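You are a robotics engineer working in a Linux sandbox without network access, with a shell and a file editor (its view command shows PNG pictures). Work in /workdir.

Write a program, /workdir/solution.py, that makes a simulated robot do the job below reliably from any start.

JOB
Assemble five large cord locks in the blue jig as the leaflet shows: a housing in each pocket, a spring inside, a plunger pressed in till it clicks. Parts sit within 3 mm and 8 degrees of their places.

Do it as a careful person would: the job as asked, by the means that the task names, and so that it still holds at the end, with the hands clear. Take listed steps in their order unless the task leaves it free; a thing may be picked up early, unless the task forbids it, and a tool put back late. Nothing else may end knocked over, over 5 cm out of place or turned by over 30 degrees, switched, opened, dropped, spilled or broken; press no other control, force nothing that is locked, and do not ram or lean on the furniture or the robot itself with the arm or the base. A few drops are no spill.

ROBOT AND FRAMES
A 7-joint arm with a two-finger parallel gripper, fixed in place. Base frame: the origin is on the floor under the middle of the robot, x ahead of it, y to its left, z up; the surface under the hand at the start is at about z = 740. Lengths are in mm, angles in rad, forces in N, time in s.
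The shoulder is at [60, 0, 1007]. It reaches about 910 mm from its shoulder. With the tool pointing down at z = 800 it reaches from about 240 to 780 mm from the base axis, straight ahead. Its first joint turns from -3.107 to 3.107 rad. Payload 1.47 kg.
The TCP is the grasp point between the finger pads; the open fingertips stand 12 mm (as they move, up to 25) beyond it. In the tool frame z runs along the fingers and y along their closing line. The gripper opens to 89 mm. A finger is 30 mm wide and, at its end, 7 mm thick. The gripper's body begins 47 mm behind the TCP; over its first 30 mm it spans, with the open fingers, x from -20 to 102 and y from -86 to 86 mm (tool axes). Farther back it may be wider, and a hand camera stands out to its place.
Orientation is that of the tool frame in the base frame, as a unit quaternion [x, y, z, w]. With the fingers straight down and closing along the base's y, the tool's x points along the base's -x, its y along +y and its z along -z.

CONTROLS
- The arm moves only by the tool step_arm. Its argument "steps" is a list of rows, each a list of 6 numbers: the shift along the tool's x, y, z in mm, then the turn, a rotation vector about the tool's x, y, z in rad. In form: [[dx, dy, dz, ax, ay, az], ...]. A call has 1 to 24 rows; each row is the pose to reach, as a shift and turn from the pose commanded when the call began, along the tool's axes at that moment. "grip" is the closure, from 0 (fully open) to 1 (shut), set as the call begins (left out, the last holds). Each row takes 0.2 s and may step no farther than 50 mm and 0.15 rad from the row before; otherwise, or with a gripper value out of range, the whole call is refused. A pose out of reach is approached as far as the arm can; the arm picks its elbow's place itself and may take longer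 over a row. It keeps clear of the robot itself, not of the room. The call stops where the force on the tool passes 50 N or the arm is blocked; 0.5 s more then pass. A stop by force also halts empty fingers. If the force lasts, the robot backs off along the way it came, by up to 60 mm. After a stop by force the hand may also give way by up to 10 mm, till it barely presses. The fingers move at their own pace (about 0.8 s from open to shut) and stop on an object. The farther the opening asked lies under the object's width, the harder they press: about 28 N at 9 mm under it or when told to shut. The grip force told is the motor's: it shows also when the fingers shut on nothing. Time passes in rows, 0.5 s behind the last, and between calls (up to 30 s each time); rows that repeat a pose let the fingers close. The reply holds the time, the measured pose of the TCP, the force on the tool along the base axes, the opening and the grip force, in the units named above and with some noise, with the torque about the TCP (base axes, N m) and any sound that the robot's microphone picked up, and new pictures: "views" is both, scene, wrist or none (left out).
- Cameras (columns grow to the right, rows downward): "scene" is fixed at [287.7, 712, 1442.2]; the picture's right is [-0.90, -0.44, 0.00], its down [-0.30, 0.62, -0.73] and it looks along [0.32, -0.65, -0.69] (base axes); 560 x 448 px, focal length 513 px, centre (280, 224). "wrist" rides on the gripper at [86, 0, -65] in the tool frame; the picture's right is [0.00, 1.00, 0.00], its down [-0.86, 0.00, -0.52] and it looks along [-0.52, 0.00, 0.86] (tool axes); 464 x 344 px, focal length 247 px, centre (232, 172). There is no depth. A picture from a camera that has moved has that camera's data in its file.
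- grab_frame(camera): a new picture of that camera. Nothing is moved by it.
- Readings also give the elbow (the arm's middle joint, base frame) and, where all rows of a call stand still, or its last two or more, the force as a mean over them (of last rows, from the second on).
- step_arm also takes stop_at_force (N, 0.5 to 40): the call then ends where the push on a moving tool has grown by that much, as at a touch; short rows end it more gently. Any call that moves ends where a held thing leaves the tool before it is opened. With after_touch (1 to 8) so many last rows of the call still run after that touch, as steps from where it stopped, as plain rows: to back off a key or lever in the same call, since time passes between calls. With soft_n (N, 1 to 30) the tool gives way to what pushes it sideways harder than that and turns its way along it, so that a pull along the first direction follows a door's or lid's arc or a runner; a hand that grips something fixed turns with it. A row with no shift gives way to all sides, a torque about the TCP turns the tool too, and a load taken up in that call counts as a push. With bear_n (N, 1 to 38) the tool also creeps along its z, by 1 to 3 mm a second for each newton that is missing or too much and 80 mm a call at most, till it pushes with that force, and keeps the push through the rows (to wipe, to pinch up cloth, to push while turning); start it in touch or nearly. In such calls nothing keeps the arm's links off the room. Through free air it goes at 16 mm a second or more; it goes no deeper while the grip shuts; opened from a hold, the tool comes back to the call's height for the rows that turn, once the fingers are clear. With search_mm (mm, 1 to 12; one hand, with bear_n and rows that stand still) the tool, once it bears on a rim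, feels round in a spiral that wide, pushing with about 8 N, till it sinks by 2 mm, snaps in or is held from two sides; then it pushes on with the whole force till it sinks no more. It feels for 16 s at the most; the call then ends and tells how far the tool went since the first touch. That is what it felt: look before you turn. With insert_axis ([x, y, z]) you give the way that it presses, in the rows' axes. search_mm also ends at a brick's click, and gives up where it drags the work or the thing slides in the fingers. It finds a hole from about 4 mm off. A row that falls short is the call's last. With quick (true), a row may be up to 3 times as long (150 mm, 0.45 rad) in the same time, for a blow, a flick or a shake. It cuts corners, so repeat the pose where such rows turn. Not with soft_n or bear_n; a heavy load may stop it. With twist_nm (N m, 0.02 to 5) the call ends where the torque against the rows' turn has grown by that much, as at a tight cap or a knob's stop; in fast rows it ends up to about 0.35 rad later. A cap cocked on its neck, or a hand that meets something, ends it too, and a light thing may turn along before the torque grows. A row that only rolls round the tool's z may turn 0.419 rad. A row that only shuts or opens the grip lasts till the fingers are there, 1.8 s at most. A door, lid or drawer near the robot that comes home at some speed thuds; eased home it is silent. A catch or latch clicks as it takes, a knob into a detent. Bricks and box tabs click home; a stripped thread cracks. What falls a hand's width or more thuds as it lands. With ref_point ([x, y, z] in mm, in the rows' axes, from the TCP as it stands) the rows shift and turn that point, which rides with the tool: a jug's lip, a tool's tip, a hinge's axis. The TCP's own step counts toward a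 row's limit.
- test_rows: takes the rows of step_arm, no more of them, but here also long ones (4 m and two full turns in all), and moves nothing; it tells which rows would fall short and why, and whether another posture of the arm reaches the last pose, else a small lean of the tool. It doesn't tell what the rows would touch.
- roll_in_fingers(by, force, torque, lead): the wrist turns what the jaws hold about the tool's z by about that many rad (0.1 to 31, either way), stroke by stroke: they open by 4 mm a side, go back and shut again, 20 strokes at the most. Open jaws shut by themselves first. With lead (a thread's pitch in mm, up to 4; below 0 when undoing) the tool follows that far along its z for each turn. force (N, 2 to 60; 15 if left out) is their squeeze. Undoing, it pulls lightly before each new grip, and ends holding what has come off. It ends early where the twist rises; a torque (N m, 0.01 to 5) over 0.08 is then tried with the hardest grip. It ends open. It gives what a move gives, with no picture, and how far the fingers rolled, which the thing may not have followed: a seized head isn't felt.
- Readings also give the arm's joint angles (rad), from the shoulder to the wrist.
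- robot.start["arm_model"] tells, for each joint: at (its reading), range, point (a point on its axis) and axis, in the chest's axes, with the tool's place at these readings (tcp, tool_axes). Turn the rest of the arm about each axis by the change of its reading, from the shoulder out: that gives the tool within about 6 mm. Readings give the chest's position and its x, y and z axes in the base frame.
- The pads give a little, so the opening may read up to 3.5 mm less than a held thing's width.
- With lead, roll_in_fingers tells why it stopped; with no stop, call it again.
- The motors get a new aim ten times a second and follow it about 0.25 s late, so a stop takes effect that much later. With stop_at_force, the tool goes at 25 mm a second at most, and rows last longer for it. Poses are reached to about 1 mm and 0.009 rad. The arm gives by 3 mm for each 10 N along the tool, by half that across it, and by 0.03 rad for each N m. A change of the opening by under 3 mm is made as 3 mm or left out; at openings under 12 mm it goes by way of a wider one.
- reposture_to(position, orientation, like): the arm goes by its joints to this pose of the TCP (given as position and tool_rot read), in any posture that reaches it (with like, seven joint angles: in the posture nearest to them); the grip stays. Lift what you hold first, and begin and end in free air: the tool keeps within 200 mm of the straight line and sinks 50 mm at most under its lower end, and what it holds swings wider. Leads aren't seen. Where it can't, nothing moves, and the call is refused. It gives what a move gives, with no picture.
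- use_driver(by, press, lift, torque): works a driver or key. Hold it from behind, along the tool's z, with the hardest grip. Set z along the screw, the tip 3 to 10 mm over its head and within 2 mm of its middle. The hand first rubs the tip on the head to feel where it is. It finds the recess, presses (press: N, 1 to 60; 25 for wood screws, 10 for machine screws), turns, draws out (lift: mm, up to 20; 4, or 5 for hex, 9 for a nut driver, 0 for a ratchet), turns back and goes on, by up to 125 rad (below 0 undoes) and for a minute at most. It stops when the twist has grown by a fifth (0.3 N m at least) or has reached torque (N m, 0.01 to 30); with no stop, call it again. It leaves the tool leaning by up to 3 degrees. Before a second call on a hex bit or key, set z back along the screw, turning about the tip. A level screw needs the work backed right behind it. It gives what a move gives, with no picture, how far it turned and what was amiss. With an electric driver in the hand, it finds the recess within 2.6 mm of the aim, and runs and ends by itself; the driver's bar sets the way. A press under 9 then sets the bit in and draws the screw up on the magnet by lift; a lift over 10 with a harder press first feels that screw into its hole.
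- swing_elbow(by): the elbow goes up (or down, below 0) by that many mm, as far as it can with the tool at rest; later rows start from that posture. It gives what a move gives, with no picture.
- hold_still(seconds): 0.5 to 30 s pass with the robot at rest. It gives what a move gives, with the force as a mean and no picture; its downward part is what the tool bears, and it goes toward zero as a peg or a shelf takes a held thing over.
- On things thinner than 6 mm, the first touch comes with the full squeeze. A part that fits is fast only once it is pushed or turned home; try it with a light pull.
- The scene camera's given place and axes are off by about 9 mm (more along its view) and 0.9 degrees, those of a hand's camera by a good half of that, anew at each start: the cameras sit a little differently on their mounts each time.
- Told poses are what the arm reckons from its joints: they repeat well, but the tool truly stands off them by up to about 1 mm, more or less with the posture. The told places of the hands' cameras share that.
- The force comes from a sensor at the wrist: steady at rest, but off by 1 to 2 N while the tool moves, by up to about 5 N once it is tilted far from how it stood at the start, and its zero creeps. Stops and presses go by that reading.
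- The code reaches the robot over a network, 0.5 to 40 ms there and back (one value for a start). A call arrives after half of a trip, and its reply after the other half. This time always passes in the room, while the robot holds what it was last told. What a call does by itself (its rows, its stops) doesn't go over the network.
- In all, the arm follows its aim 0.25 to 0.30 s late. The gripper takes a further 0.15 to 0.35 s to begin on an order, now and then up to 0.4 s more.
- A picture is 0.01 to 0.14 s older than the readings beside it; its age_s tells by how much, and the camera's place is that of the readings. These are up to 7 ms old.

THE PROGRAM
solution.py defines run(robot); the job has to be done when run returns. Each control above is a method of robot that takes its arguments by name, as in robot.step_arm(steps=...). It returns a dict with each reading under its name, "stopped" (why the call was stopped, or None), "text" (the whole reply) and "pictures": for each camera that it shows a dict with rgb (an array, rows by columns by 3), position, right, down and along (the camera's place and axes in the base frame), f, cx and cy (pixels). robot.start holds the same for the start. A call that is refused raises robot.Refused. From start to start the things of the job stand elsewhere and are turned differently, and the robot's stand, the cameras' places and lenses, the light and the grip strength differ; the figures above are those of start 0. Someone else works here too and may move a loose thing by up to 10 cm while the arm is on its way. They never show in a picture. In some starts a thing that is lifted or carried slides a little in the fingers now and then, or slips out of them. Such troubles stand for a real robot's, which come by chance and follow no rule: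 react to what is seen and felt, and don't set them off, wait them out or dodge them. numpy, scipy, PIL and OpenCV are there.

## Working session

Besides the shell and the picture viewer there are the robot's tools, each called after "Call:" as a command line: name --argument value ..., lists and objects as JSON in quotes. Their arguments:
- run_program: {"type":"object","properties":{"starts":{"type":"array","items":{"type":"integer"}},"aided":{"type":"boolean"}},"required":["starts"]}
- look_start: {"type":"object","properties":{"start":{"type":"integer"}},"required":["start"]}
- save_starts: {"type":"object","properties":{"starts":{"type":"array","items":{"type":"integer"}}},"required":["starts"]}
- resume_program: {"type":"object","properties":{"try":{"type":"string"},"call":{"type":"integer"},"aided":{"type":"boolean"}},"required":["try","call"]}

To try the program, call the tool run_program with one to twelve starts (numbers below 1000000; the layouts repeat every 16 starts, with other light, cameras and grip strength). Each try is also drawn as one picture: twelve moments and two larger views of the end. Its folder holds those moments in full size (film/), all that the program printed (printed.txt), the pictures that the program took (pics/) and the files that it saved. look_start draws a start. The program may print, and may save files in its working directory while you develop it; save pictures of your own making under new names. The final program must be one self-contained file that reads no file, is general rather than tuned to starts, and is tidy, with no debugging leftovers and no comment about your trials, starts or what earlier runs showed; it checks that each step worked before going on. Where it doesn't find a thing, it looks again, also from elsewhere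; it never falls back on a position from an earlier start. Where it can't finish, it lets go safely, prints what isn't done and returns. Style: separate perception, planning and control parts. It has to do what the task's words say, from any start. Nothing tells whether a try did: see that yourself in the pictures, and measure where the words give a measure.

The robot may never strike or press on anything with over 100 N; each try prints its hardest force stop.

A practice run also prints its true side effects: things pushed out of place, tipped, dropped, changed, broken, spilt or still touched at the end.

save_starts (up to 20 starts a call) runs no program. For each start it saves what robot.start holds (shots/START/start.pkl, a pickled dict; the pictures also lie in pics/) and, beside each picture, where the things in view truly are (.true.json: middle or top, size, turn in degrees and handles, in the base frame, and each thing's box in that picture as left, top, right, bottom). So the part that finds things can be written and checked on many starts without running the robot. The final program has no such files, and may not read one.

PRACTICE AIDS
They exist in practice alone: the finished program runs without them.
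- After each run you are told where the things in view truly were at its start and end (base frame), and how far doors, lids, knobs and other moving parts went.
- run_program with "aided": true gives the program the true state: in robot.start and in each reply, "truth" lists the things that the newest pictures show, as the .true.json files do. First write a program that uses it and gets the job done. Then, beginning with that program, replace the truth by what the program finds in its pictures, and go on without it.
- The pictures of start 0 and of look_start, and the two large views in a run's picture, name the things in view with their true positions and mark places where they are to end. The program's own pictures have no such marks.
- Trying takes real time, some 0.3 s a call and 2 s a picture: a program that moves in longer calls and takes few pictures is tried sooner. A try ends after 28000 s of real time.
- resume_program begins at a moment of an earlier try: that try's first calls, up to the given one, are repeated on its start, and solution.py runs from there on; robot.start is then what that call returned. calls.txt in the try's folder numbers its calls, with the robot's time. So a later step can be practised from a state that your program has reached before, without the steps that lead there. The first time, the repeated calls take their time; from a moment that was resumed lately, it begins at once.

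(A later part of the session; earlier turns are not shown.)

Call:
run_program --starts '[320,321,322,323,324,325,326,327,328,329,330]' --aided false

```text
start 320: the program ran to its end; ended at 854 s after 566 calls; force stops 0; side effects: none; picture: runs/029_start320/film.png
truly, at the start (base frame, mm): large housing middle [492.0, 71.0, 758.0], turned 52.0 degrees; large spring middle [754.0, 102.0, 749.0], turned 151.0 degrees; large housing middle [484.0, 295.0, 758.0], turned 137.0 degrees; large spring middle [638.0, 375.0, 749.0], turned 58.0 degrees; large housing middle [588.0, 309.0, 758.0], turned 100.0 degrees; large housing middle [703.0, 27.0, 758.0], turned -2.0 degrees; large spring middle [764.0, 246.0, 749.0], turned 167.0 degrees; large housing middle [470.0, -10.0, 758.0], turned 133.0 degrees; large spring middle [551.0, 52.0, 749.0], turned -86.0 degrees; large plunger middle [575.0, 383.0, 745.0], turned -145.0 degrees; large plunger middle [544.0, -53.0, 745.0], turned -98.0 degrees; large plunger middle [690.0, 128.0, 745.0], turned 165.0 degrees; large plunger middle [553.0, 212.0, 745.0], turned -154.0 degrees; large plunger middle [530.0, 148.0, 745.0], turned -91.0 degrees; press nest middle [550.0, -120.0, 753.0], turned -90.0 degrees; press nest middle [560.0, -180.0, 753.0], turned -90.0 degrees
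truly, at the end (base frame, mm): large housing middle [641.0, 180.0, 764.0], turned 90.0 degrees; large housing middle [640.0, 272.0, 764.0], turned -90.0 degrees; large housing middle [640.0, 226.0, 764.0], turned 90.0 degrees; large housing middle [640.0, 134.0, 764.0], turned 90.0 degrees; large housing middle [640.0, 87.0, 764.0], turned -90.0 degrees; large plunger middle [640.0, 134.0, 778.0], turned 90.0 degrees; large plunger middle [640.0, 87.0, 778.0], turned 89.0 degrees; large plunger middle [641.0, 180.0, 778.0], turned 90.0 degrees; large plunger middle [640.0, 226.0, 778.0], turned 90.0 degrees; large plunger middle [640.0, 272.0, 778.0], turned 89.0 degrees; plunger holder middle [790.0, 135.0, 746.0], turned -90.0 degrees; spring peg bar middle [730.0, 225.0, 749.0], turned -90.0 degrees; stop collar middle [690.0, -120.0, 750.0], turned -90.0 degrees; press nest middle [550.0, -120.0, 753.0], turned -90.0 degrees; press nest middle [620.0, -145.0, 753.0], turned -90.0 degrees; return spring middle [760.0, -125.0, 762.0], turned -90.0 degrees
5 of 5 cord locks are assembled.

start 321: the program ran to its end; ended at 919 s after 571 calls; force stops 0; side effects: none; picture: runs/029_start321/film.png
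truly, at the start (base frame, mm): large housing middle [692.0, 400.0, 758.0], turned 21.0 degrees; large spring middle [784.0, 318.0, 749.0], turned 121.0 degrees; large housing middle [709.0, 101.0, 758.0], turned -69.0 degrees; large spring middle [500.0, 319.0, 749.0], turned -18.0 degrees; large housing middle [589.0, 35.0, 758.0], turned 156.0 degrees; large spring middle [722.0, 365.0, 749.0], turned -135.0 degrees; large housing middle [593.0, 153.0, 758.0], turned -81.0 degrees; large housing middle [452.0, 76.0, 758.0], turned 3.0 degrees; large spring middle [706.0, 309.0, 749.0], turned -11.0 degrees; large plunger middle [695.0, 184.0, 745.0], turned -21.0 degrees; large plunger middle [589.0, 313.0, 745.0], turned 57.0 degrees; large plunger middle [756.0, 82.0, 745.0], turned 146.0 degrees; large plunger middle [546.0, 199.0, 745.0], turned 39.0 degrees; large plunger middle [682.0, 337.0, 745.0], turned -155.0 degrees; press nest middle [560.0, -130.0, 753.0], turned -90.0 degrees; punch plate middle [545.0, -270.0, 745.0], turned -90.0 degrees
truly, at the end (base frame, mm): large housing middle [640.0, 322.0, 764.0], turned 90.0 degrees; large housing middle [640.0, 230.0, 764.0], turned 90.0 degrees; large housing middle [640.0, 184.0, 764.0], turned -90.0 degrees; large housing middle [640.0, 276.0, 764.0], turned -90.0 degrees; large housing middle [640.0, 138.0, 764.0], turned 90.0 degrees; large plunger middle [640.0, 184.0, 778.0], turned 90.0 degrees; large plunger middle [640.0, 230.0, 778.0], turned 90.0 degrees; large plunger middle [640.0, 138.0, 778.0], turned 90.0 degrees; large plunger middle [640.0, 322.0, 778.0], turned 92.0 degrees; large plunger middle [640.0, 276.0, 778.0], turned 90.0 degrees; plunger holder middle [790.0, 185.0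, 746.0], turned -90.0 degrees; spring peg bar middle [744.0, 285.0, 749.0], turned -90.0 degrees; stop collar middle [690.0, -70.0, 750.0], turned -90.0 degrees; press nest middle [550.0, -70.0, 753.0], turned -90.0 degrees; press nest middle [620.0, -95.0, 753.0], turned -90.0 degrees; return spring middle [760.0, -75.0, 762.0], turned -90.0 degrees
5 of 5 cord locks are assembled.

start 322: the program ran to its end; ended at 924 s after 577 calls; force stops 0; side effects: none; picture: runs/029_start322/film.png
truly, at the start (base frame, mm): large housing middle [701.0, 372.0, 758.0], turned 96.0 degrees; large spring middle [481.0, 366.0, 749.0], turned 88.0 degrees; large housing middle [637.0, 3.0, 758.0], turned 73.0 degrees; large spring middle [709.0, -4.0, 749.0], turned 28.0 degrees; large housing middle [552.0, 180.0, 758.0], turned -32.0 degrees; large spring middle [638.0, -42.0, 749.0], turned 141.0 degrees; large housing middle [626.0, 143.0, 758.0], turned 165.0 degrees; large spring middle [758.0, 9.0, 749.0], turned 109.0 degrees; large housing middle [446.0, 143.0, 758.0], turned -75.0 degrees; large spring middle [569.0, 323.0, 749.0], turned -56.0 degrees; large plunger middle [488.0, 287.0, 745.0], turned 89.0 degrees; large plunger middle [532.0, 132.0, 745.0], turned 174.0 degrees; large plunger middle [689.0, 73.0, 745.0], turned 82.0 degrees; large plunger middle [751.0, 373.0, 745.0], turned 164.0 degrees; large plunger middle [633.0, 228.0, 745.0], turned -114.0 degrees; sample case middle [549.0, 555.0, 759.0], turned -90.0 degrees
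truly, at the end (base frame, mm): large housing middle [590.0, 88.0, 764.0], turned 90.0 degrees; large housing middle [590.0, 134.0, 764.0], turned 90.0 degrees; large housing middle [590.0, 226.0, 764.0], turned 90.0 degrees; large housing middle [590.0, 180.0, 764.0], turned -90.0 degrees; large housing middle [590.0, 272.0, 764.0], turned -91.0 degrees; large plunger middle [590.0, 226.0, 778.0], turned 90.0 degrees; large plunger middle [590.0, 272.0, 778.0], turned 87.0 degrees; large plunger middle [590.0, 180.0, 778.0], turned 90.0 degrees; large plunger middle [590.0, 134.0, 778.0], turned 90.0 degrees; large plunger middle [590.0, 88.0, 778.0], turned 91.0 degrees; plunger holder middle [740.0, 135.0, 746.0], turned -90.0 degrees; spring peg bar middle [680.0, 225.0, 749.0], turned -90.0 degrees; stop collar middle [640.0, -120.0, 750.0], turned -90.0 degrees; press nest middle [500.0, -120.0, 753.0], turned -90.0 degrees; press nest middle [570.0, -145.0, 753.0], turned -90.0 degrees; return spring middle [710.0, -125.0, 762.0], turned -90.0 degrees
5 of 5 cord locks are assembled.

start 323: the program ran to its end; ended at 918 s after 581 calls; force stops 0; side effects: none; picture: runs/029_start323/film.png
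truly, at the start (base frame, mm): large housing middle [457.0, 57.0, 758.0], turned 67.0 degrees; large spring middle [776.0, 212.0, 749.0], turned -66.0 degrees; large housing middle [689.0, 85.0, 758.0], turned -82.0 degrees; large spring middle [632.0, -126.0, 749.0], turned 88.0 degrees; large housing middle [673.0, 253.0, 758.0], turned 145.0 degrees; large spring middle [569.0, 56.0, 749.0], turned 2.0 degrees; large housing middle [393.0, 10.0, 758.0], turned -23.0 degrees; large spring middle [489.0, -81.0, 749.0], turned 97.0 degrees; large housing middle [606.0, 163.0, 758.0], turned -47.0 degrees; large spring middle [517.0, 205.0, 749.0], turned -6.0 degrees; large plunger middle [736.0, -156.0, 745.0], turned 67.0 degrees; large plunger middle [495.0, 145.0, 745.0], turned -129.0 degrees; large plunger middle [707.0, -29.0, 745.0], turned -130.0 degrees; large plunger middle [695.0, -83.0, 745.0], turned 142.0 degrees; large plunger middle [574.0, -151.0, 745.0], turned -143.0 degrees; press nest middle [550.0, -220.0, 753.0], turned -90.0 degrees
truly, at the end (base frame, mm): large housing middle [640.0, 80.0, 764.0], turned 90.0 degrees; large housing middle [640.0, 126.0, 764.0], turned -90.0 degrees; large housing middle [640.0, -12.0, 764.0], turned 90.0 degrees; large housing middle [640.0, 34.0, 764.0], turned 90.0 degrees; large housing middle [640.0, 172.0, 764.0], turned 90.0 degrees; large plunger middle [640.0, -12.0, 778.0], turned 89.0 degrees; large plunger middle [640.0, 126.0, 778.0], turned 91.0 degrees; large plunger middle [640.0, 172.0, 778.0], turned 91.0 degrees; large plunger middle [640.0, 80.0, 778.0], turned 88.0 degrees; large plunger middle [640.0, 34.0, 778.0], turned 90.0 degrees; plunger holder middle [790.0, 35.0, 746.0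], turned -90.0 degrees; spring peg bar middle [730.0, 125.0, 749.0], turned -90.0 degrees; stop collar middle [690.0, -220.0, 750.0], turned -90.0 degrees; press nest middle [550.0, -220.0, 753.0], turned -90.0 degrees; press nest middle [620.0, -245.0, 753.0], turned -90.0 degrees; return spring middle [760.0, -225.0, 762.0], turned -90.0 degrees
5 of 5 cord locks are assembled.

start 324: the program ran to its end; ended at 1027 s after 615 calls; force stops 0; side effects: none; picture: runs/029_start324/film.png
truly, at the start (base frame, mm): large housing middle [575.0, 372.0, 758.0], turned -19.0 degrees; large spring middle [540.0, 243.0, 749.0], turned -91.0 degrees; large housing middle [457.0, 230.0, 758.0], turned -34.0 degrees; large spring middle [757.0, 295.0, 749.0], turned 50.0 degrees; large housing middle [501.0, 138.0, 758.0], turned -114.0 degrees; large spring middle [775.0, 278.0, 744.0], turned 105.0 degrees; large housing middle [732.0, 127.0, 758.0], turned 0.0 degrees; large spring middle [538.0, 273.0, 749.0], turned -85.0 degrees; large housing middle [676.0, 142.0, 758.0], turned -38.0 degrees; large spring middle [593.0, 200.0, 749.0], turned 124.0 degrees; large plunger middle [505.0, 359.0, 745.0], turned 77.0 degrees; large plunger middle [504.0, 26.0, 745.0], turned 39.0 degrees; large plunger middle [588.0, 164.0, 745.0], turned -92.0 degrees; large plunger middle [826.0, 45.0, 745.0], turned 0.0 degrees; large plunger middle [804.0, 380.0, 745.0], turned -35.0 degrees; press nest middle [550.0, -70.0, 753.0], turned -90.0 degrees
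truly, at the end (base frame, mm): large housing middle [640.0, 322.0, 764.0], turned 90.0 degrees; large housing middle [640.0, 276.0, 764.0], turned 90.0 degrees; large housing middle [641.0, 230.0, 764.0], turned -90.0 degrees; large housing middle [640.0, 138.0, 764.0], turned 90.0 degrees; large housing middle [640.0, 184.0, 764.0], turned 90.0 degrees; large plunger middle [640.0, 276.0, 778.0], turned 89.0 degrees; large plunger middle [640.0, 184.0, 778.0], turned 90.0 degrees; large plunger middle [640.0, 322.0, 778.0], turned 91.0 degrees; large plunger middle [640.0, 138.0, 778.0], turned 92.0 degrees; large plunger middle [641.0, 230.0, 778.0], turned 89.0 degrees; spring peg bar middle [730.0, 275.0, 749.0], turned -90.0 degrees; plunger holder middle [802.0, 216.0, 746.0], turned -88.0 degrees; stop collar middle [690.0, -70.0, 750.0], turned -90.0 degrees; press nest middle [550.0, -70.0, 753.0], turned -90.0 degrees; press nest middle [620.0, -95.0, 753.0], turned -90.0 degrees; return spring middle [760.0, -75.0, 762.0], turned -90.0 degrees
5 of 5 cord locks are assembled.

start 325: the program ran to its end; ended at 864 s after 561 calls; force stops 0; side effects: none; picture: runs/029_start325/film.png
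truly, at the start (base frame, mm): large housing middle [459.0, 38.0, 758.0], turned 52.0 degrees; large spring middle [583.0, 100.0, 749.0], turned -28.0 degrees; large housing middle [535.0, 95.0, 758.0], turned 28.0 degrees; large spring middle [475.0, 210.0, 749.0], turned 68.0 degrees; large housing middle [552.0, 170.0, 758.0], turned -87.0 degrees; large spring middle [452.0, 142.0, 749.0], turned 55.0 degrees; large housing middle [638.0, 333.0, 758.0], turned 105.0 degrees; large spring middle [511.0, 214.0, 749.0], turned 40.0 degrees; large housing middle [718.0, 25.0, 758.0], turned 26.0 degrees; large spring middle [472.0, 101.0, 749.0], turned -101.0 degrees; large plunger middle [596.0, -32.0, 745.0], turned 97.0 degrees; large plunger middle [680.0, 107.0, 745.0], turned 158.0 degrees; large plunger middle [574.0, 288.0, 745.0], turned 161.0 degrees; large plunger middle [611.0, -124.0, 745.0], turned -21.0 degrees; large plunger middle [675.0, 286.0, 745.0], turned -126.0 degrees; spring peg bar middle [730.0, 175.0, 749.0], turned -90.0 degrees
truly, at the end (base frame, mm): large housing middle [640.0, 130.0, 764.0], turned 90.0 degrees; large housing middle [640.0, 176.0, 764.0], turned 90.0 degrees; large housing middle [641.0, 222.0, 764.0], turned -90.0 degrees; large housing middle [640.0, 38.0, 764.0], turned 90.0 degrees; large housing middle [640.0, 84.0, 764.0], turned 90.0 degrees; large plunger middle [641.0, 222.0, 778.0], turned 90.0 degrees; large plunger middle [640.0, 130.0, 778.0], turned 91.0 degrees; large plunger middle [640.0, 84.0, 778.0], turned 90.0 degrees; large plunger middle [640.0, 38.0, 778.0], turned 90.0 degrees; large plunger middle [640.0, 176.0, 778.0], turned 89.0 degrees; plunger holder middle [790.0, 85.0,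 746.0], turned -90.0 degrees; spring peg bar middle [730.0, 175.0, 749.0], turned -90.0 degrees; stop collar middle [690.0, -170.0, 750.0], turned -90.0 degrees; press nest middle [550.0, -170.0, 753.0], turned -90.0 degrees; press nest middle [620.0, -195.0, 753.0], turned -90.0 degrees; return spring middle [760.0, -175.0, 762.0], turned -90.0 degrees
5 of 5 cord locks are assembled.

start 326: the program ran to its end; ended at 1096 s after 668 calls; force stops 0; side effects: none; picture: runs/029_start326/film.png
truly, at the start (base frame, mm): large housing middle [497.0, 167.0, 758.0], turned 3.0 degrees; large spring middle [702.0, 118.0, 744.0], turned 73.0 degrees; large housing middle [474.0, 66.0, 758.0], turned 125.0 degrees; large spring middle [720.0, 283.0, 749.0], turned 75.0 degrees; large housing middle [527.0, 103.0, 758.0], turned 115.0 degrees; large spring middle [574.0, -104.0, 749.0], turned -99.0 degrees; large housing middle [335.0, 115.0, 758.0], turned -131.0 degrees; large spring middle [403.0, 76.0, 749.0], turned -161.0 degrees; large housing middle [499.0, 18.0, 758.0], turned 80.0 degrees; large spring middle [451.0, -61.0, 749.0], turned 132.0 degrees; large plunger middle [628.0, -102.0, 745.0], turned -60.0 degrees; large plunger middle [757.0, 64.0, 745.0], turned 26.0 degrees; large plunger middle [608.0, 288.0, 745.0], turned -133.0 degrees; large plunger middle [738.0, -146.0, 745.0], turned -9.0 degrees; large plunger middle [661.0, -38.0, 745.0], turned -141.0 degrees; sample case middle [550.0, 455.0, 759.0], turned -90.0 degrees
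truly, at the end (base frame, mm): large housing middle [590.0, 172.0, 764.0], turned 90.0 degrees; large housing middle [590.0, 80.0, 764.0], turned -90.0 degrees; large housing middle [590.0, 126.0, 764.0], turned -90.0 degrees; large housing middle [590.0, -12.0, 764.0], turned 90.0 degrees; large housing middle [590.0, 34.0, 764.0], turned 90.0 degrees; large plunger middle [590.0, 172.0, 778.0], turned 90.0 degrees; large plunger middle [590.0, -12.0, 778.0], turned 90.0 degrees; large plunger middle [590.0, 126.0, 778.0], turned 91.0 degrees; large plunger middle [590.0, 34.0, 778.0], turned 90.0 degrees; large plunger middle [590.0, 80.0, 778.0], turned 90.0 degrees; spring peg bar middle [650.0, 129.0, 749.0], turned -91.0 degrees; plunger holder middle [730.0, 50.0, 746.0], turned -89.0 degrees; stop collar middle [640.0, -220.0, 750.0], turned -90.0 degrees; press nest middle [500.0, -220.0, 753.0], turned -90.0 degrees; press nest middle [570.0, -245.0, 753.0], turned -90.0 degrees; return spring middle [710.0, -225.0, 762.0], turned -90.0 degrees
Pocket 4, spring: it slipped out of the fingers; looking again.
5 of 5 cord locks are assembled.

start 327: the program ran to its end; ended at 845 s after 550 calls; force stops 0; side effects: none; picture: runs/029_start327/film.png
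truly, at the start (base frame, mm): large housing middle [484.0, 45.0, 758.0], turned -73.0 degrees; large spring middle [491.0, 226.0, 749.0], turned 52.0 degrees; large housing middle [509.0, 102.0, 758.0], turned -11.0 degrees; large spring middle [541.0, 333.0, 749.0], turned -93.0 degrees; large housing middle [682.0, -101.0, 758.0], turned -79.0 degrees; large spring middle [417.0, 264.0, 749.0], turned -105.0 degrees; large housing middle [372.0, 158.0, 758.0], turned -159.0 degrees; large spring middle [765.0, -13.0, 749.0], turned -89.0 degrees; large housing middle [537.0, 55.0, 758.0], turned 1.0 degrees; large spring middle [548.0, 95.0, 749.0], turned -166.0 degrees; large plunger middle [577.0, -114.0, 745.0], turned 156.0 degrees; large plunger middle [527.0, 268.0, 745.0], turned 127.0 degrees; large plunger middle [633.0, 329.0, 745.0], turned 78.0 degrees; large plunger middle [544.0, -49.0, 745.0], turned -166.0 degrees; large plunger middle [673.0, 13.0, 745.0], turned -86.0 degrees; sample case middle [550.0, 505.0, 759.0], turned -90.0 degrees
truly, at the end (base frame, mm): large housing middle [590.0, 84.0, 764.0], turned 90.0 degrees; large housing middle [590.0, 176.0, 764.0], turned 90.0 degrees; large housing middle [590.0, 38.0, 764.0], turned 90.0 degrees; large housing middle [591.0, 222.0, 764.0], turned -90.0 degrees; large housing middle [590.0, 130.0, 764.0], turned 90.0 degrees; large plunger middle [590.0, 38.0, 778.0], turned 90.0 degrees; large plunger middle [590.0, 176.0, 778.0], turned 90.0 degrees; large plunger middle [590.0, 130.0, 778.0], turned 90.0 degrees; large plunger middle [591.0, 222.0, 778.0], turned 91.0 degrees; large plunger middle [590.0, 84.0, 778.0], turned 90.0 degrees; plunger holder middle [740.0, 85.0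, 746.0], turned -90.0 degrees; spring peg bar middle [680.0, 175.0, 749.0], turned -90.0 degrees; stop collar middle [640.0, -170.0, 750.0], turned -90.0 degrees; press nest middle [500.0, -170.0, 753.0], turned -90.0 degrees; press nest middle [570.0, -195.0, 753.0], turned -90.0 degrees; return spring middle [710.0, -175.0, 762.0], turned -90.0 degrees
5 of 5 cord locks are assembled.

start 328: the program ran to its end; ended at 921 s after 577 calls; force stops 0; side effects: none; picture: runs/029_start328/film.png
truly, at the start (base frame, mm): large housing middle [475.0, 271.0, 758.0], turned 19.0 degrees; large spring middle [576.0, 106.0, 749.0], turned 137.0 degrees; large housing middle [679.0, 186.0, 758.0], turned -129.0 degrees; large spring middle [800.0, 380.0, 749.0], turned 94.0 degrees; large housing middle [618.0, 360.0, 758.0], turned -172.0 degrees; large spring middle [701.0, 115.0, 749.0], turned -140.0 degrees; large housing middle [577.0, 189.0, 758.0], turned -176.0 degrees; large spring middle [760.0, 236.0, 749.0], turned -8.0 degrees; large housing middle [623.0, -93.0, 758.0], turned -67.0 degrees; large spring middle [516.0, 40.0, 749.0], turned -119.0 degrees; large plunger middle [538.0, 293.0, 745.0], turned -156.0 degrees; large plunger middle [693.0, 60.0, 745.0], turned -47.0 degrees; large plunger middle [742.0, -18.0, 745.0], turned -179.0 degrees; large plunger middle [428.0, -20.0, 745.0], turned -78.0 degrees; large plunger middle [795.0, -44.0, 745.0], turned -69.0 degrees; sample case middle [600.0, 555.0, 759.0], turned -90.0 degrees
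truly, at the end (base frame, mm): large housing middle [640.0, 272.0, 764.0], turned 90.0 degrees; large housing middle [641.0, 180.0, 764.0], turned -90.0 degrees; large housing middle [641.0, 134.0, 764.0], turned -90.0 degrees; large housing middle [641.0, 226.0, 764.0], turned -90.0 degrees; large housing middle [640.0, 88.0, 764.0], turned 90.0 degrees; large plunger middle [641.0, 226.0, 778.0], turned 90.0 degrees; large plunger middle [640.0, 272.0, 778.0], turned 90.0 degrees; large plunger middle [641.0, 180.0, 778.0], turned 90.0 degrees; large plunger middle [640.0, 88.0, 778.0], turned 92.0 degrees; large plunger middle [641.0, 134.0, 778.0], turned 90.0 degrees; plunger holder middle [790.0, 135.0, 746.0], turned -90.0 degrees; spring peg bar middle [730.0, 225.0, 749.0], turned -90.0 degrees; stop collar middle [690.0, -120.0, 750.0], turned -90.0 degrees; press nest middle [550.0, -120.0, 753.0], turned -90.0 degrees; press nest middle [620.0, -145.0, 753.0], turned -90.0 degrees; return spring middle [760.0, -125.0, 762.0], turned -90.0 degrees
Pocket 4, plunger: it is gone from its place; looking again.
5 of 5 cord locks are assembled.

start 329: the program ran to its end; ended at 887 s after 577 calls; force stops 0; side effects: none; picture: runs/029_start329/film.png
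truly, at the start (base frame, mm): large housing middle [507.0, -393.0, 758.0], turned 59.0 degrees; large spring middle [796.0, -434.0, 749.0], turned 17.0 degrees; large housing middle [575.0, -301.0, 758.0], turned 135.0 degrees; large spring middle [611.0, -431.0, 749.0], turned 136.0 degrees; large housing middle [502.0, -319.0, 758.0], turned 43.0 degrees; large spring middle [433.0, -533.0, 749.0], turned 50.0 degrees; large housing middle [503.0, -543.0, 758.0], turned -107.0 degrees; large spring middle [544.0, -574.0, 761.0], turned -6.0 degrees; large housing middle [524.0, -673.0, 758.0], turned -17.0 degrees; large spring middle [583.0, -440.0, 749.0], turned 87.0 degrees; large plunger middle [546.0, -218.0, 745.0], turned 171.0 degrees; large plunger middle [563.0, -647.0, 745.0], turned 22.0 degrees; large plunger middle [643.0, -330.0, 762.0], turned -96.0 degrees; large plunger middle [505.0, -248.0, 745.0], turned -10.0 degrees; large plunger middle [440.0, -612.0, 745.0], turned -58.0 degrees; spring peg bar middle [616.0, -497.0, 749.0], turned -137.0 degrees
truly, at the end (base frame, mm): large housing middle [580.0, -397.0, 764.0], turned -135.0 degrees; large housing middle [645.0, -331.0, 764.0], turned -135.0 degrees; large housing middle [613.0, -363.0, 764.0], turned 45.0 degrees; large housing middle [548.0, -429.0, 764.0], turned 45.0 degrees; large housing middle [515.0, -461.0, 764.0], turned -135.0 degrees; large plunger middle [613.0, -363.0, 778.0], turned 44.0 degrees; large plunger middle [580.0, -397.0, 778.0], turned 44.0 degrees; large plunger middle [515.0, -461.0, 778.0], turned 47.0 degrees; large plunger middle [645.0, -331.0, 778.0], turned 46.0 degrees; large plunger middle [548.0, -429.0, 778.0], turned 45.0 degrees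; spring peg bar middle [616.0, -497.0, 749.0], turned -137.0 degrees; plunger holder middle [654.0, -534.0, 746.0], turned -135.0 degrees; stop collar middle [403.0, -643.0, 750.0], turned -135.0 degrees; press nest middle [304.0, -544.0, 753.0], turned -135.0 degrees; press nest middle [336.0, -612.0, 753.0], turned -135.0 degrees; return spring middle [449.0, -696.0, 762.0], turned -135.0 degrees
5 of 5 cord locks are assembled.

start 330: the program ran to its end; ended at 989 s after 628 calls; force stops 0; side effects: none; picture: runs/029_start330/film.png
truly, at the start (base frame, mm): large housing middle [506.0, -308.0, 758.0], turned -147.0 degrees; large spring middle [620.0, -538.0, 749.0], turned 178.0 degrees; large housing middle [275.0, -318.0, 758.0], turned -49.0 degrees; large spring middle [458.0, -530.0, 749.0], turned -155.0 degrees; large housing middle [193.0, -479.0, 758.0], turned -175.0 degrees; large spring middle [313.0, -559.0, 749.0], turned 18.0 degrees; large housing middle [530.0, -426.0, 758.0], turned -72.0 degrees; large spring middle [636.0, -440.0, 749.0], turned 48.0 degrees; large housing middle [379.0, -465.0, 758.0], turned 104.0 degrees; large spring middle [336.0, -371.0, 749.0], turned -46.0 degrees; large plunger middle [435.0, -339.0, 745.0], turned -131.0 degrees; large plunger middle [249.0, -558.0, 745.0], turned 108.0 degrees; large plunger middle [297.0, -510.0, 745.0], turned -126.0 degrees; large plunger middle [303.0, -442.0, 745.0], turned 127.0 degrees; large plunger middle [347.0, -619.0, 745.0], turned 45.0 degrees; spring peg bar middle [534.0, -498.0, 749.0], turned -135.0 degrees
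truly, at the end (base frame, mm): large housing middle [504.0, -402.0, 764.0], turned -135.0 degrees; large housing middle [406.0, -499.0, 764.0], turned -135.0 degrees; large housing middle [373.0, -532.0, 764.0], turned 45.0 degrees; large housing middle [471.0, -435.0, 764.0], turned -135.0 degrees; large housing middle [439.0, -467.0, 764.0], turned 45.0 degrees; large plunger middle [471.0, -435.0, 778.0], turned 45.0 degrees; large plunger middle [373.0, -532.0, 778.0], turned 45.0 degrees; large plunger middle [504.0, -402.0, 778.0], turned 45.0 degrees; large plunger middle [439.0, -467.0, 778.0], turned 45.0 degrees; large plunger middle [406.0, -499.0, 778.0], turned 45.0 degrees; plunger holder middle [513.0, -604.0, 746.0], turned -135.0 degrees; spring peg bar middle [534.0, -498.0, 749.0], turned -135.0 degrees; stop collar middle [262.0, -714.0, 750.0], turned -135.0 degrees; press nest middle [163.0, -615.0, 753.0], turned -135.0 degrees; press nest middle [195.0, -682.0, 753.0], turned -135.0 degrees; return spring middle [308.0, -767.0, 762.0], turned -135.0 degrees
Pocket 1, housing: it slipped out of the fingers; looking again.
5 of 5 cord locks are assembled.
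```

View /workdir/runs/029_start330/film.png

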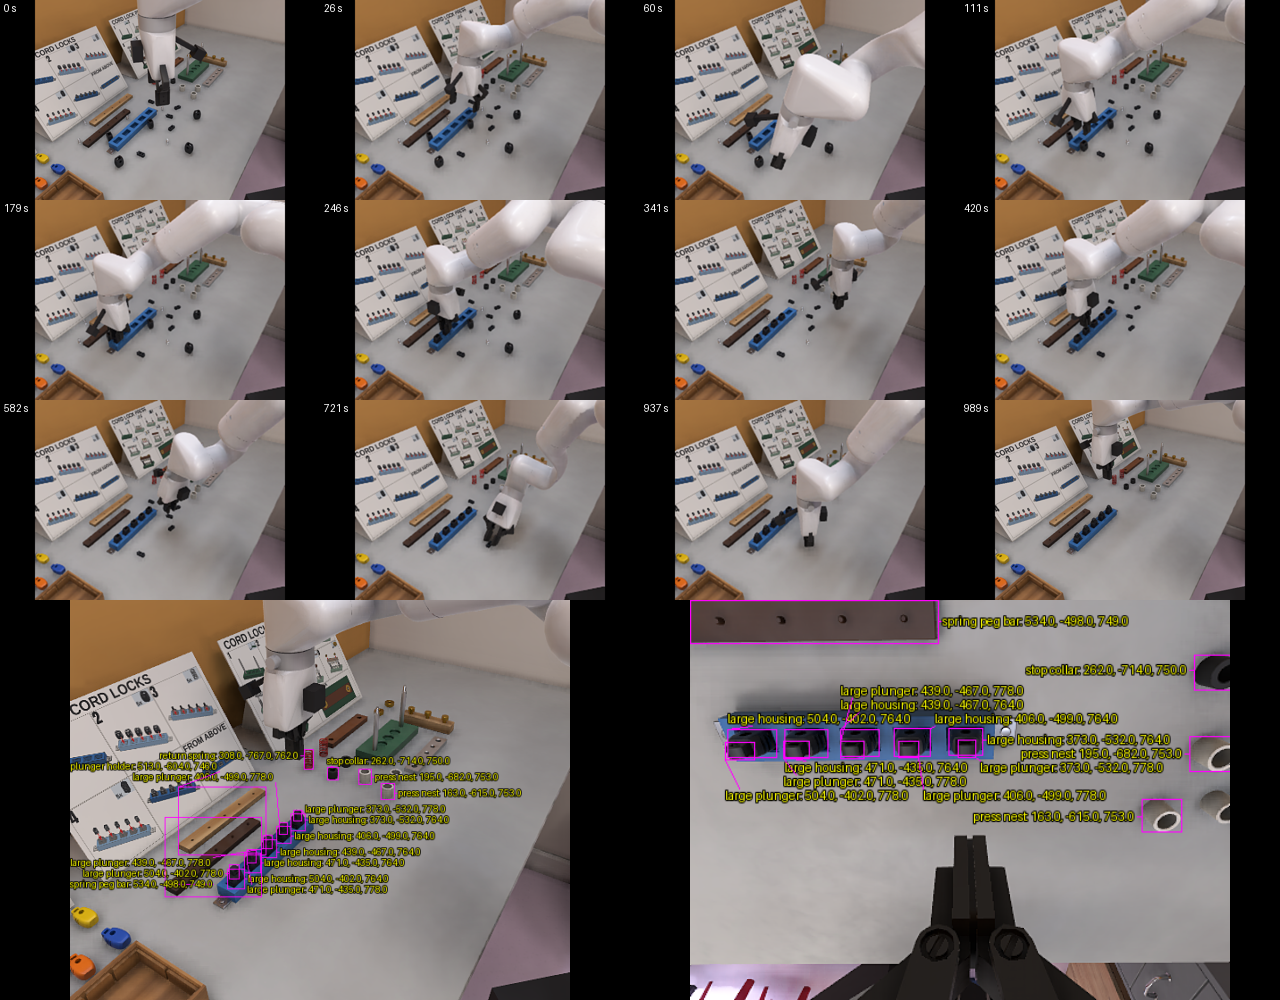

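```bash
cd /workdir; md5sum solution.py
```

```text
1f03d2463ea07b8a61e33c1f0e4f45fe  solution.py
```

Call:
run_program --starts '[331,332,333,334,335]' --aided false

```text
start 331: the program ran to its end; ended at 906 s after 601 calls; force stops 0; side effects: none; picture: runs/030_start331/film.png
truly, at the start (base frame, mm): large housing middle [729.0, -17.0, 758.0], turned 64.0 degrees; large spring middle [543.0, 92.0, 749.0], turned 106.0 degrees; large housing middle [593.0, -97.0, 758.0], turned 64.0 degrees; large spring middle [694.0, 172.0, 755.0], turned 115.0 degrees; large housing middle [498.0, 221.0, 758.0], turned -100.0 degrees; large spring middle [500.0, 41.0, 749.0], turned 40.0 degrees; large housing middle [622.0, 223.0, 758.0], turned 105.0 degrees; large spring middle [576.0, 131.0, 749.0], turned 128.0 degrees; large housing middle [691.0, -107.0, 758.0], turned -82.0 degrees; large spring middle [738.0, 68.0, 749.0], turned 100.0 degrees; large plunger middle [484.0, 73.0, 745.0], turned -92.0 degrees; large plunger middle [609.0, 168.0, 745.0], turned -30.0 degrees; large plunger middle [712.0, 258.0, 745.0], turned -161.0 degrees; large plunger middle [781.0, -113.0, 745.0], turned -96.0 degrees; large plunger middle [821.0, 237.0, 745.0], turned 179.0 degrees
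truly, at the end (base frame, mm): large housing middle [690.0, 80.0, 764.0], turned 90.0 degrees; large housing middle [690.0, 34.0, 764.0], turned 90.0 degrees; large housing middle [690.0, 126.0, 764.0], turned -90.0 degrees; large housing middle [690.0, 172.0, 764.0], turned 90.0 degrees; large housing middle [690.0, -12.0, 764.0], turned -90.0 degrees; large plunger middle [690.0, 172.0, 778.0], turned 90.0 degrees; large plunger middle [690.0, 126.0, 778.0], turned 90.0 degrees; large plunger middle [690.0, 80.0, 778.0], turned 91.0 degrees; large plunger middle [690.0, -12.0, 778.0], turned 91.0 degrees; large plunger middle [690.0, 34.0, 778.0], turned 90.0 degrees; plunger holder middle [840.0, 35.0, 746.0], turned -90.0 degrees; spring peg bar middle [780.0, 125.0, 749.0], turned -90.0 degrees; stop collar middle [740.0, -220.0, 750.0], turned -90.0 degrees; press nest middle [600.0, -220.0, 753.0], turned -90.0 degrees; press nest middle [670.0, -245.0, 753.0], turned -90.0 degrees; return spring middle [810.0, -225.0, 762.0], turned -90.0 degrees
5 of 5 cord locks are assembled.

start 332: the program ran to its end; ended at 848 s after 530 calls; force stops 0; side effects: none; picture: runs/030_start332/film.png
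truly, at the start (base frame, mm): large housing middle [683.0, -22.0, 758.0], turned 33.0 degrees; large spring middle [564.0, -108.0, 749.0], turned 111.0 degrees; large housing middle [493.0, -166.0, 758.0], turned -148.0 degrees; large spring middle [669.0, -252.0, 749.0], turned 64.0 degrees; large housing middle [788.0, -227.0, 758.0], turned 52.0 degrees; large spring middle [818.0, 77.0, 749.0], turned 31.0 degrees; large housing middle [660.0, -204.0, 758.0], turned -17.0 degrees; large spring middle [816.0, 38.0, 749.0], turned 83.0 degrees; large housing middle [689.0, -140.0, 758.0], turned -80.0 degrees; large spring middle [565.0, -39.0, 749.0], turned -96.0 degrees; large plunger middle [791.0, 116.0, 745.0], turned 167.0 degrees; large plunger middle [571.0, 49.0, 745.0], turned 30.0 degrees; large plunger middle [670.0, 184.0, 745.0], turned -37.0 degrees; large plunger middle [733.0, -241.0, 745.0], turned -93.0 degrees; large plunger middle [509.0, -238.0, 745.0], turned 79.0 degrees; press nest middle [550.0, -320.0, 753.0], turned -90.0 degrees
truly, at the end (base frame, mm): large housing middle [641.0, -112.0, 764.0], turned -90.0 degrees; large housing middle [641.0, 72.0, 764.0], turned -90.0 degrees; large housing middle [640.0, -66.0, 764.0], turned 90.0 degrees; large housing middle [640.0, -20.0, 764.0], turned -90.0 degrees; large housing middle [640.0, 26.0, 764.0], turned 90.0 degrees; large plunger middle [640.0, -20.0, 778.0], turned 91.0 degrees; large plunger middle [640.0, 72.0, 778.0], turned 89.0 degrees; large plunger middle [640.0, 26.0, 778.0], turned 90.0 degrees; large plunger middle [640.0, -66.0, 778.0], turned 90.0 degrees; large plunger middle [640.0, -112.0, 778.0], turned 91.0 degrees; plunger holder middle [790.0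, -65.0, 746.0], turned -90.0 degrees; spring peg bar middle [730.0, 25.0, 749.0], turned -90.0 degrees; stop collar middle [690.0, -320.0, 750.0], turned -90.0 degrees; press nest middle [550.0, -320.0, 753.0], turned -90.0 degrees; press nest middle [620.0, -345.0, 753.0], turned -90.0 degrees; return spring middle [760.0, -325.0, 762.0], turned -90.0 degrees
5 of 5 cord locks are assembled.

start 333: the program ran to its end; ended at 903 s after 580 calls; force stops 0; side effects: none; picture: runs/030_start333/film.png
truly, at the start (base frame, mm): large housing middle [529.0, -28.0, 758.0], turned 149.0 degrees; large housing middle [464.0, -155.0, 758.0], turned -85.0 degrees; large spring middle [650.0, 260.0, 749.0], turned -159.0 degrees; large housing middle [758.0, -135.0, 758.0], turned 2.0 degrees; large spring middle [447.0, 248.0, 749.0], turned -54.0 degrees; large housing middle [390.0, 83.0, 758.0], turned 49.0 degrees; large spring middle [453.0, -14.0, 749.0], turned 131.0 degrees; large housing middle [603.0, 232.0, 758.0], turned -55.0 degrees; large spring middle [716.0, -89.0, 749.0], turned -90.0 degrees; large plunger middle [644.0, 167.0, 745.0], turned -152.0 degrees; large plunger middle [493.0, -105.0, 745.0], turned 60.0 degrees; large plunger middle [605.0, -166.0, 745.0], turned -92.0 degrees; large plunger middle [629.0, -103.0, 745.0], turned -12.0 degrees; large plunger middle [663.0, -44.0, 745.0], turned -80.0 degrees; press nest middle [500.0, -220.0, 753.0], turned -90.0 degrees; spring peg bar middle [680.0, 125.0, 749.0], turned -90.0 degrees
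truly, at the end (base frame, mm): large housing middle [590.0, 80.0, 764.0], turned -90.0 degrees; large housing middle [590.0, 34.0, 764.0], turned 90.0 degrees; large housing middle [590.0, -12.0, 764.0], turned -90.0 degrees; large housing middle [590.0, 172.0, 764.0], turned 90.0 degrees; large housing middle [590.0, 126.0, 764.0], turned 90.0 degrees; large plunger middle [590.0, 126.0, 778.0], turned 90.0 degrees; large plunger middle [590.0, 172.0, 778.0], turned 90.0 degrees; large plunger middle [590.0, -12.0, 778.0], turned 90.0 degrees; large plunger middle [590.0, 34.0, 778.0], turned 90.0 degrees; large plunger middle [590.0, 80.0, 778.0], turned 90.0 degrees; plunger holder middle [740.0, 35.0, 746.0], turned -90.0 degrees; spring peg bar middle [680.0, 125.0, 749.0], turned -90.0 degrees; stop collar middle [640.0, -220.0, 750.0], turned -90.0 degrees; press nest middle [500.0, -220.0, 753.0], turned -90.0 degrees; press nest middle [570.0, -245.0, 753.0], turned -90.0 degrees; return spring middle [710.0, -225.0, 762.0], turned -90.0 degrees
Pocket 2, plunger: it is gone from its place; looking again.
5 of 5 cord locks are assembled.

start 334: the program ran to its end; ended at 979 s after 648 calls; force stops 0; side effects: none; picture: runs/030_start334/film.png
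truly, at the start (base frame, mm): large housing middle [771.0, 26.0, 758.0], turned 178.0 degrees; large spring middle [414.0, -190.0, 749.0], turned -93.0 degrees; large housing middle [482.0, -69.0, 758.0], turned 139.0 degrees; large spring middle [639.0, -382.0, 749.0], turned 40.0 degrees; large housing middle [668.0, -324.0, 758.0], turned -145.0 degrees; large spring middle [485.0, -303.0, 749.0], turned 38.0 degrees; large housing middle [518.0, 29.0, 758.0], turned 51.0 degrees; large housing middle [598.0, -18.0, 758.0], turned 31.0 degrees; large spring middle [660.0, -23.0, 761.0], turned 106.0 degrees; large plunger middle [480.0, -414.0, 745.0], turned -91.0 degrees; large plunger middle [436.0, -249.0, 745.0], turned -31.0 degrees; large plunger middle [766.0, -152.0, 745.0], turned 150.0 degrees; large plunger middle [590.0, -169.0, 761.0], turned 113.0 degrees; large plunger middle [695.0, -395.0, 745.0], turned 104.0 degrees; sample case middle [549.0, 205.0, 759.0], turned -90.0 degrees; clear case lid middle [550.0, 428.0, 751.0], turned -90.0 degrees
truly, at the end (base frame, mm): large housing middle [590.0, -262.0, 764.0], turned 90.0 degrees; large housing middle [590.0, -78.0, 764.0], turned 90.0 degrees; large housing middle [590.0, -216.0, 764.0], turned 90.0 degrees; large housing middle [590.0, -170.0, 764.0], turned -90.0 degrees; large housing middle [590.0, -124.0, 764.0], turned -90.0 degrees; large plunger middle [590.0, -124.0, 778.0], turned -90.0 degrees; large plunger middle [590.0, -78.0, 778.0], turned 90.0 degrees; large plunger middle [590.0, -216.0, 778.0], turned 90.0 degrees; large plunger middle [590.0, -262.0, 778.0], turned 89.0 degrees; large plunger middle [590.0, -170.0, 778.0], turned 90.0 degrees; plunger holder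 middle [740.0, -215.0, 746.0], turned -90.0 degrees; spring peg bar middle [653.0, -61.0, 749.0], turned -93.0 degrees; stop collar middle [640.0, -470.0, 750.0], turned -90.0 degrees; press nest middle [500.0, -470.0, 753.0], turned -90.0 degrees; press nest middle [570.0, -495.0, 753.0], turned -90.0 degrees; return spring middle [710.0, -475.0, 762.0], turned -90.0 degrees
Pocket 3, housing: it slipped out of the fingers; looking again.
5 of 5 cord locks are assembled.

start 335: the program ran to its end; ended at 831 s after 542 calls; force stops 0; side effects: none; picture: runs/030_start335/film.png
truly, at the start (base frame, mm): large housing middle [589.0, 112.0, 758.0], turned 173.0 degrees; large spring middle [519.0, 80.0, 749.0], turned -61.0 degrees; large housing middle [597.0, 197.0, 758.0], turned -13.0 degrees; large spring middle [570.0, 77.0, 749.0], turned 49.0 degrees; large housing middle [532.0, -107.0, 758.0], turned -153.0 degrees; large spring middle [873.0, 63.0, 749.0], turned 23.0 degrees; large housing middle [704.0, -91.0, 758.0], turned 90.0 degrees; large spring middle [534.0, 196.0, 749.0], turned -157.0 degrees; large housing middle [648.0, -72.0, 758.0], turned -38.0 degrees; large spring middle [787.0, -61.0, 749.0], turned -149.0 degrees; large plunger middle [646.0, 130.0, 745.0], turned -34.0 degrees; large plunger middle [793.0, -24.0, 745.0], turned 178.0 degrees; large plunger middle [559.0, -36.0, 745.0], turned -84.0 degrees; large plunger middle [525.0, 6.0, 745.0], turned 162.0 degrees; large plunger middle [764.0, -118.0, 745.0], turned -14.0 degrees; spring peg bar middle [780.0, 125.0, 749.0], turned -90.0 degrees
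truly, at the end (base frame, mm): large housing middle [691.0, 126.0, 764.0], turned -90.0 degrees; large housing middle [690.0, 172.0, 764.0], turned 90.0 degrees; large housing middle [690.0, -13.0, 764.0], turned 90.0 degrees; large housing middle [690.0, 33.0, 764.0], turned -90.0 degrees; large housing middle [690.0, 80.0, 764.0], turned 90.0 degrees; large plunger middle [691.0, 126.0, 778.0], turned 91.0 degrees; large plunger middle [690.0, 80.0, 778.0], turned 89.0 degrees; large plunger middle [690.0, 172.0, 778.0], turned 90.0 degrees; large plunger middle [690.0, 33.0, 778.0], turned 90.0 degrees; large plunger middle [690.0, -13.0, 778.0], turned 91.0 degrees; plunger holder middle [840.0, 35.0, 746.0], turned -90.0 degrees; spring peg bar middle [780.0, 125.0, 749.0], turned -90.0 degrees; stop collar middle [740.0, -220.0, 750.0], turned -90.0 degrees; press nest middle [600.0, -220.0, 753.0], turned -90.0 degrees; press nest middle [670.0, -245.0, 753.0], turned -90.0 degrees; return spring middle [810.0, -225.0, 762.0], turned -90.0 degrees
5 of 5 cord locks are assembled.
```

```bash
cd /workdir
cmp solution.py v/final_029.py && cmp solution.py runs/030_start335/solution.py && cmp solution.py runs/029_start320/solution.py && echo same
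grep -H "looking again\|Not done\|Stopped" runs/029_*/printed.txt runs/030_*/printed.txt
echo; grep -il "thud" runs/029_*/*.txt runs/030_*/*.txt; grep -n "^import\|^from" solution.py; grep -ni "truth\|debug\|todo\|start [0-9]\|trial" solution.py
```

```text
same
runs/029_start326/printed.txt:Pocket 4, spring: it slipped out of the fingers; looking again.
runs/029_start328/printed.txt:Pocket 4, plunger: it is gone from its place; looking again.
runs/029_start330/printed.txt:Pocket 1, housing: it slipped out of the fingers; looking again.
runs/030_start333/printed.txt:Pocket 2, plunger: it is gone from its place; looking again.
runs/030_start334/printed.txt:Pocket 3, housing: it slipped out of the fingers; looking again.

9:import collections
10:import contextlib
11:import itertools
12:import math
13:from functools import cached_property, lru_cache
15:import cv2
16:import numpy as np
17:from scipy.spatial.transform import Rotation
```

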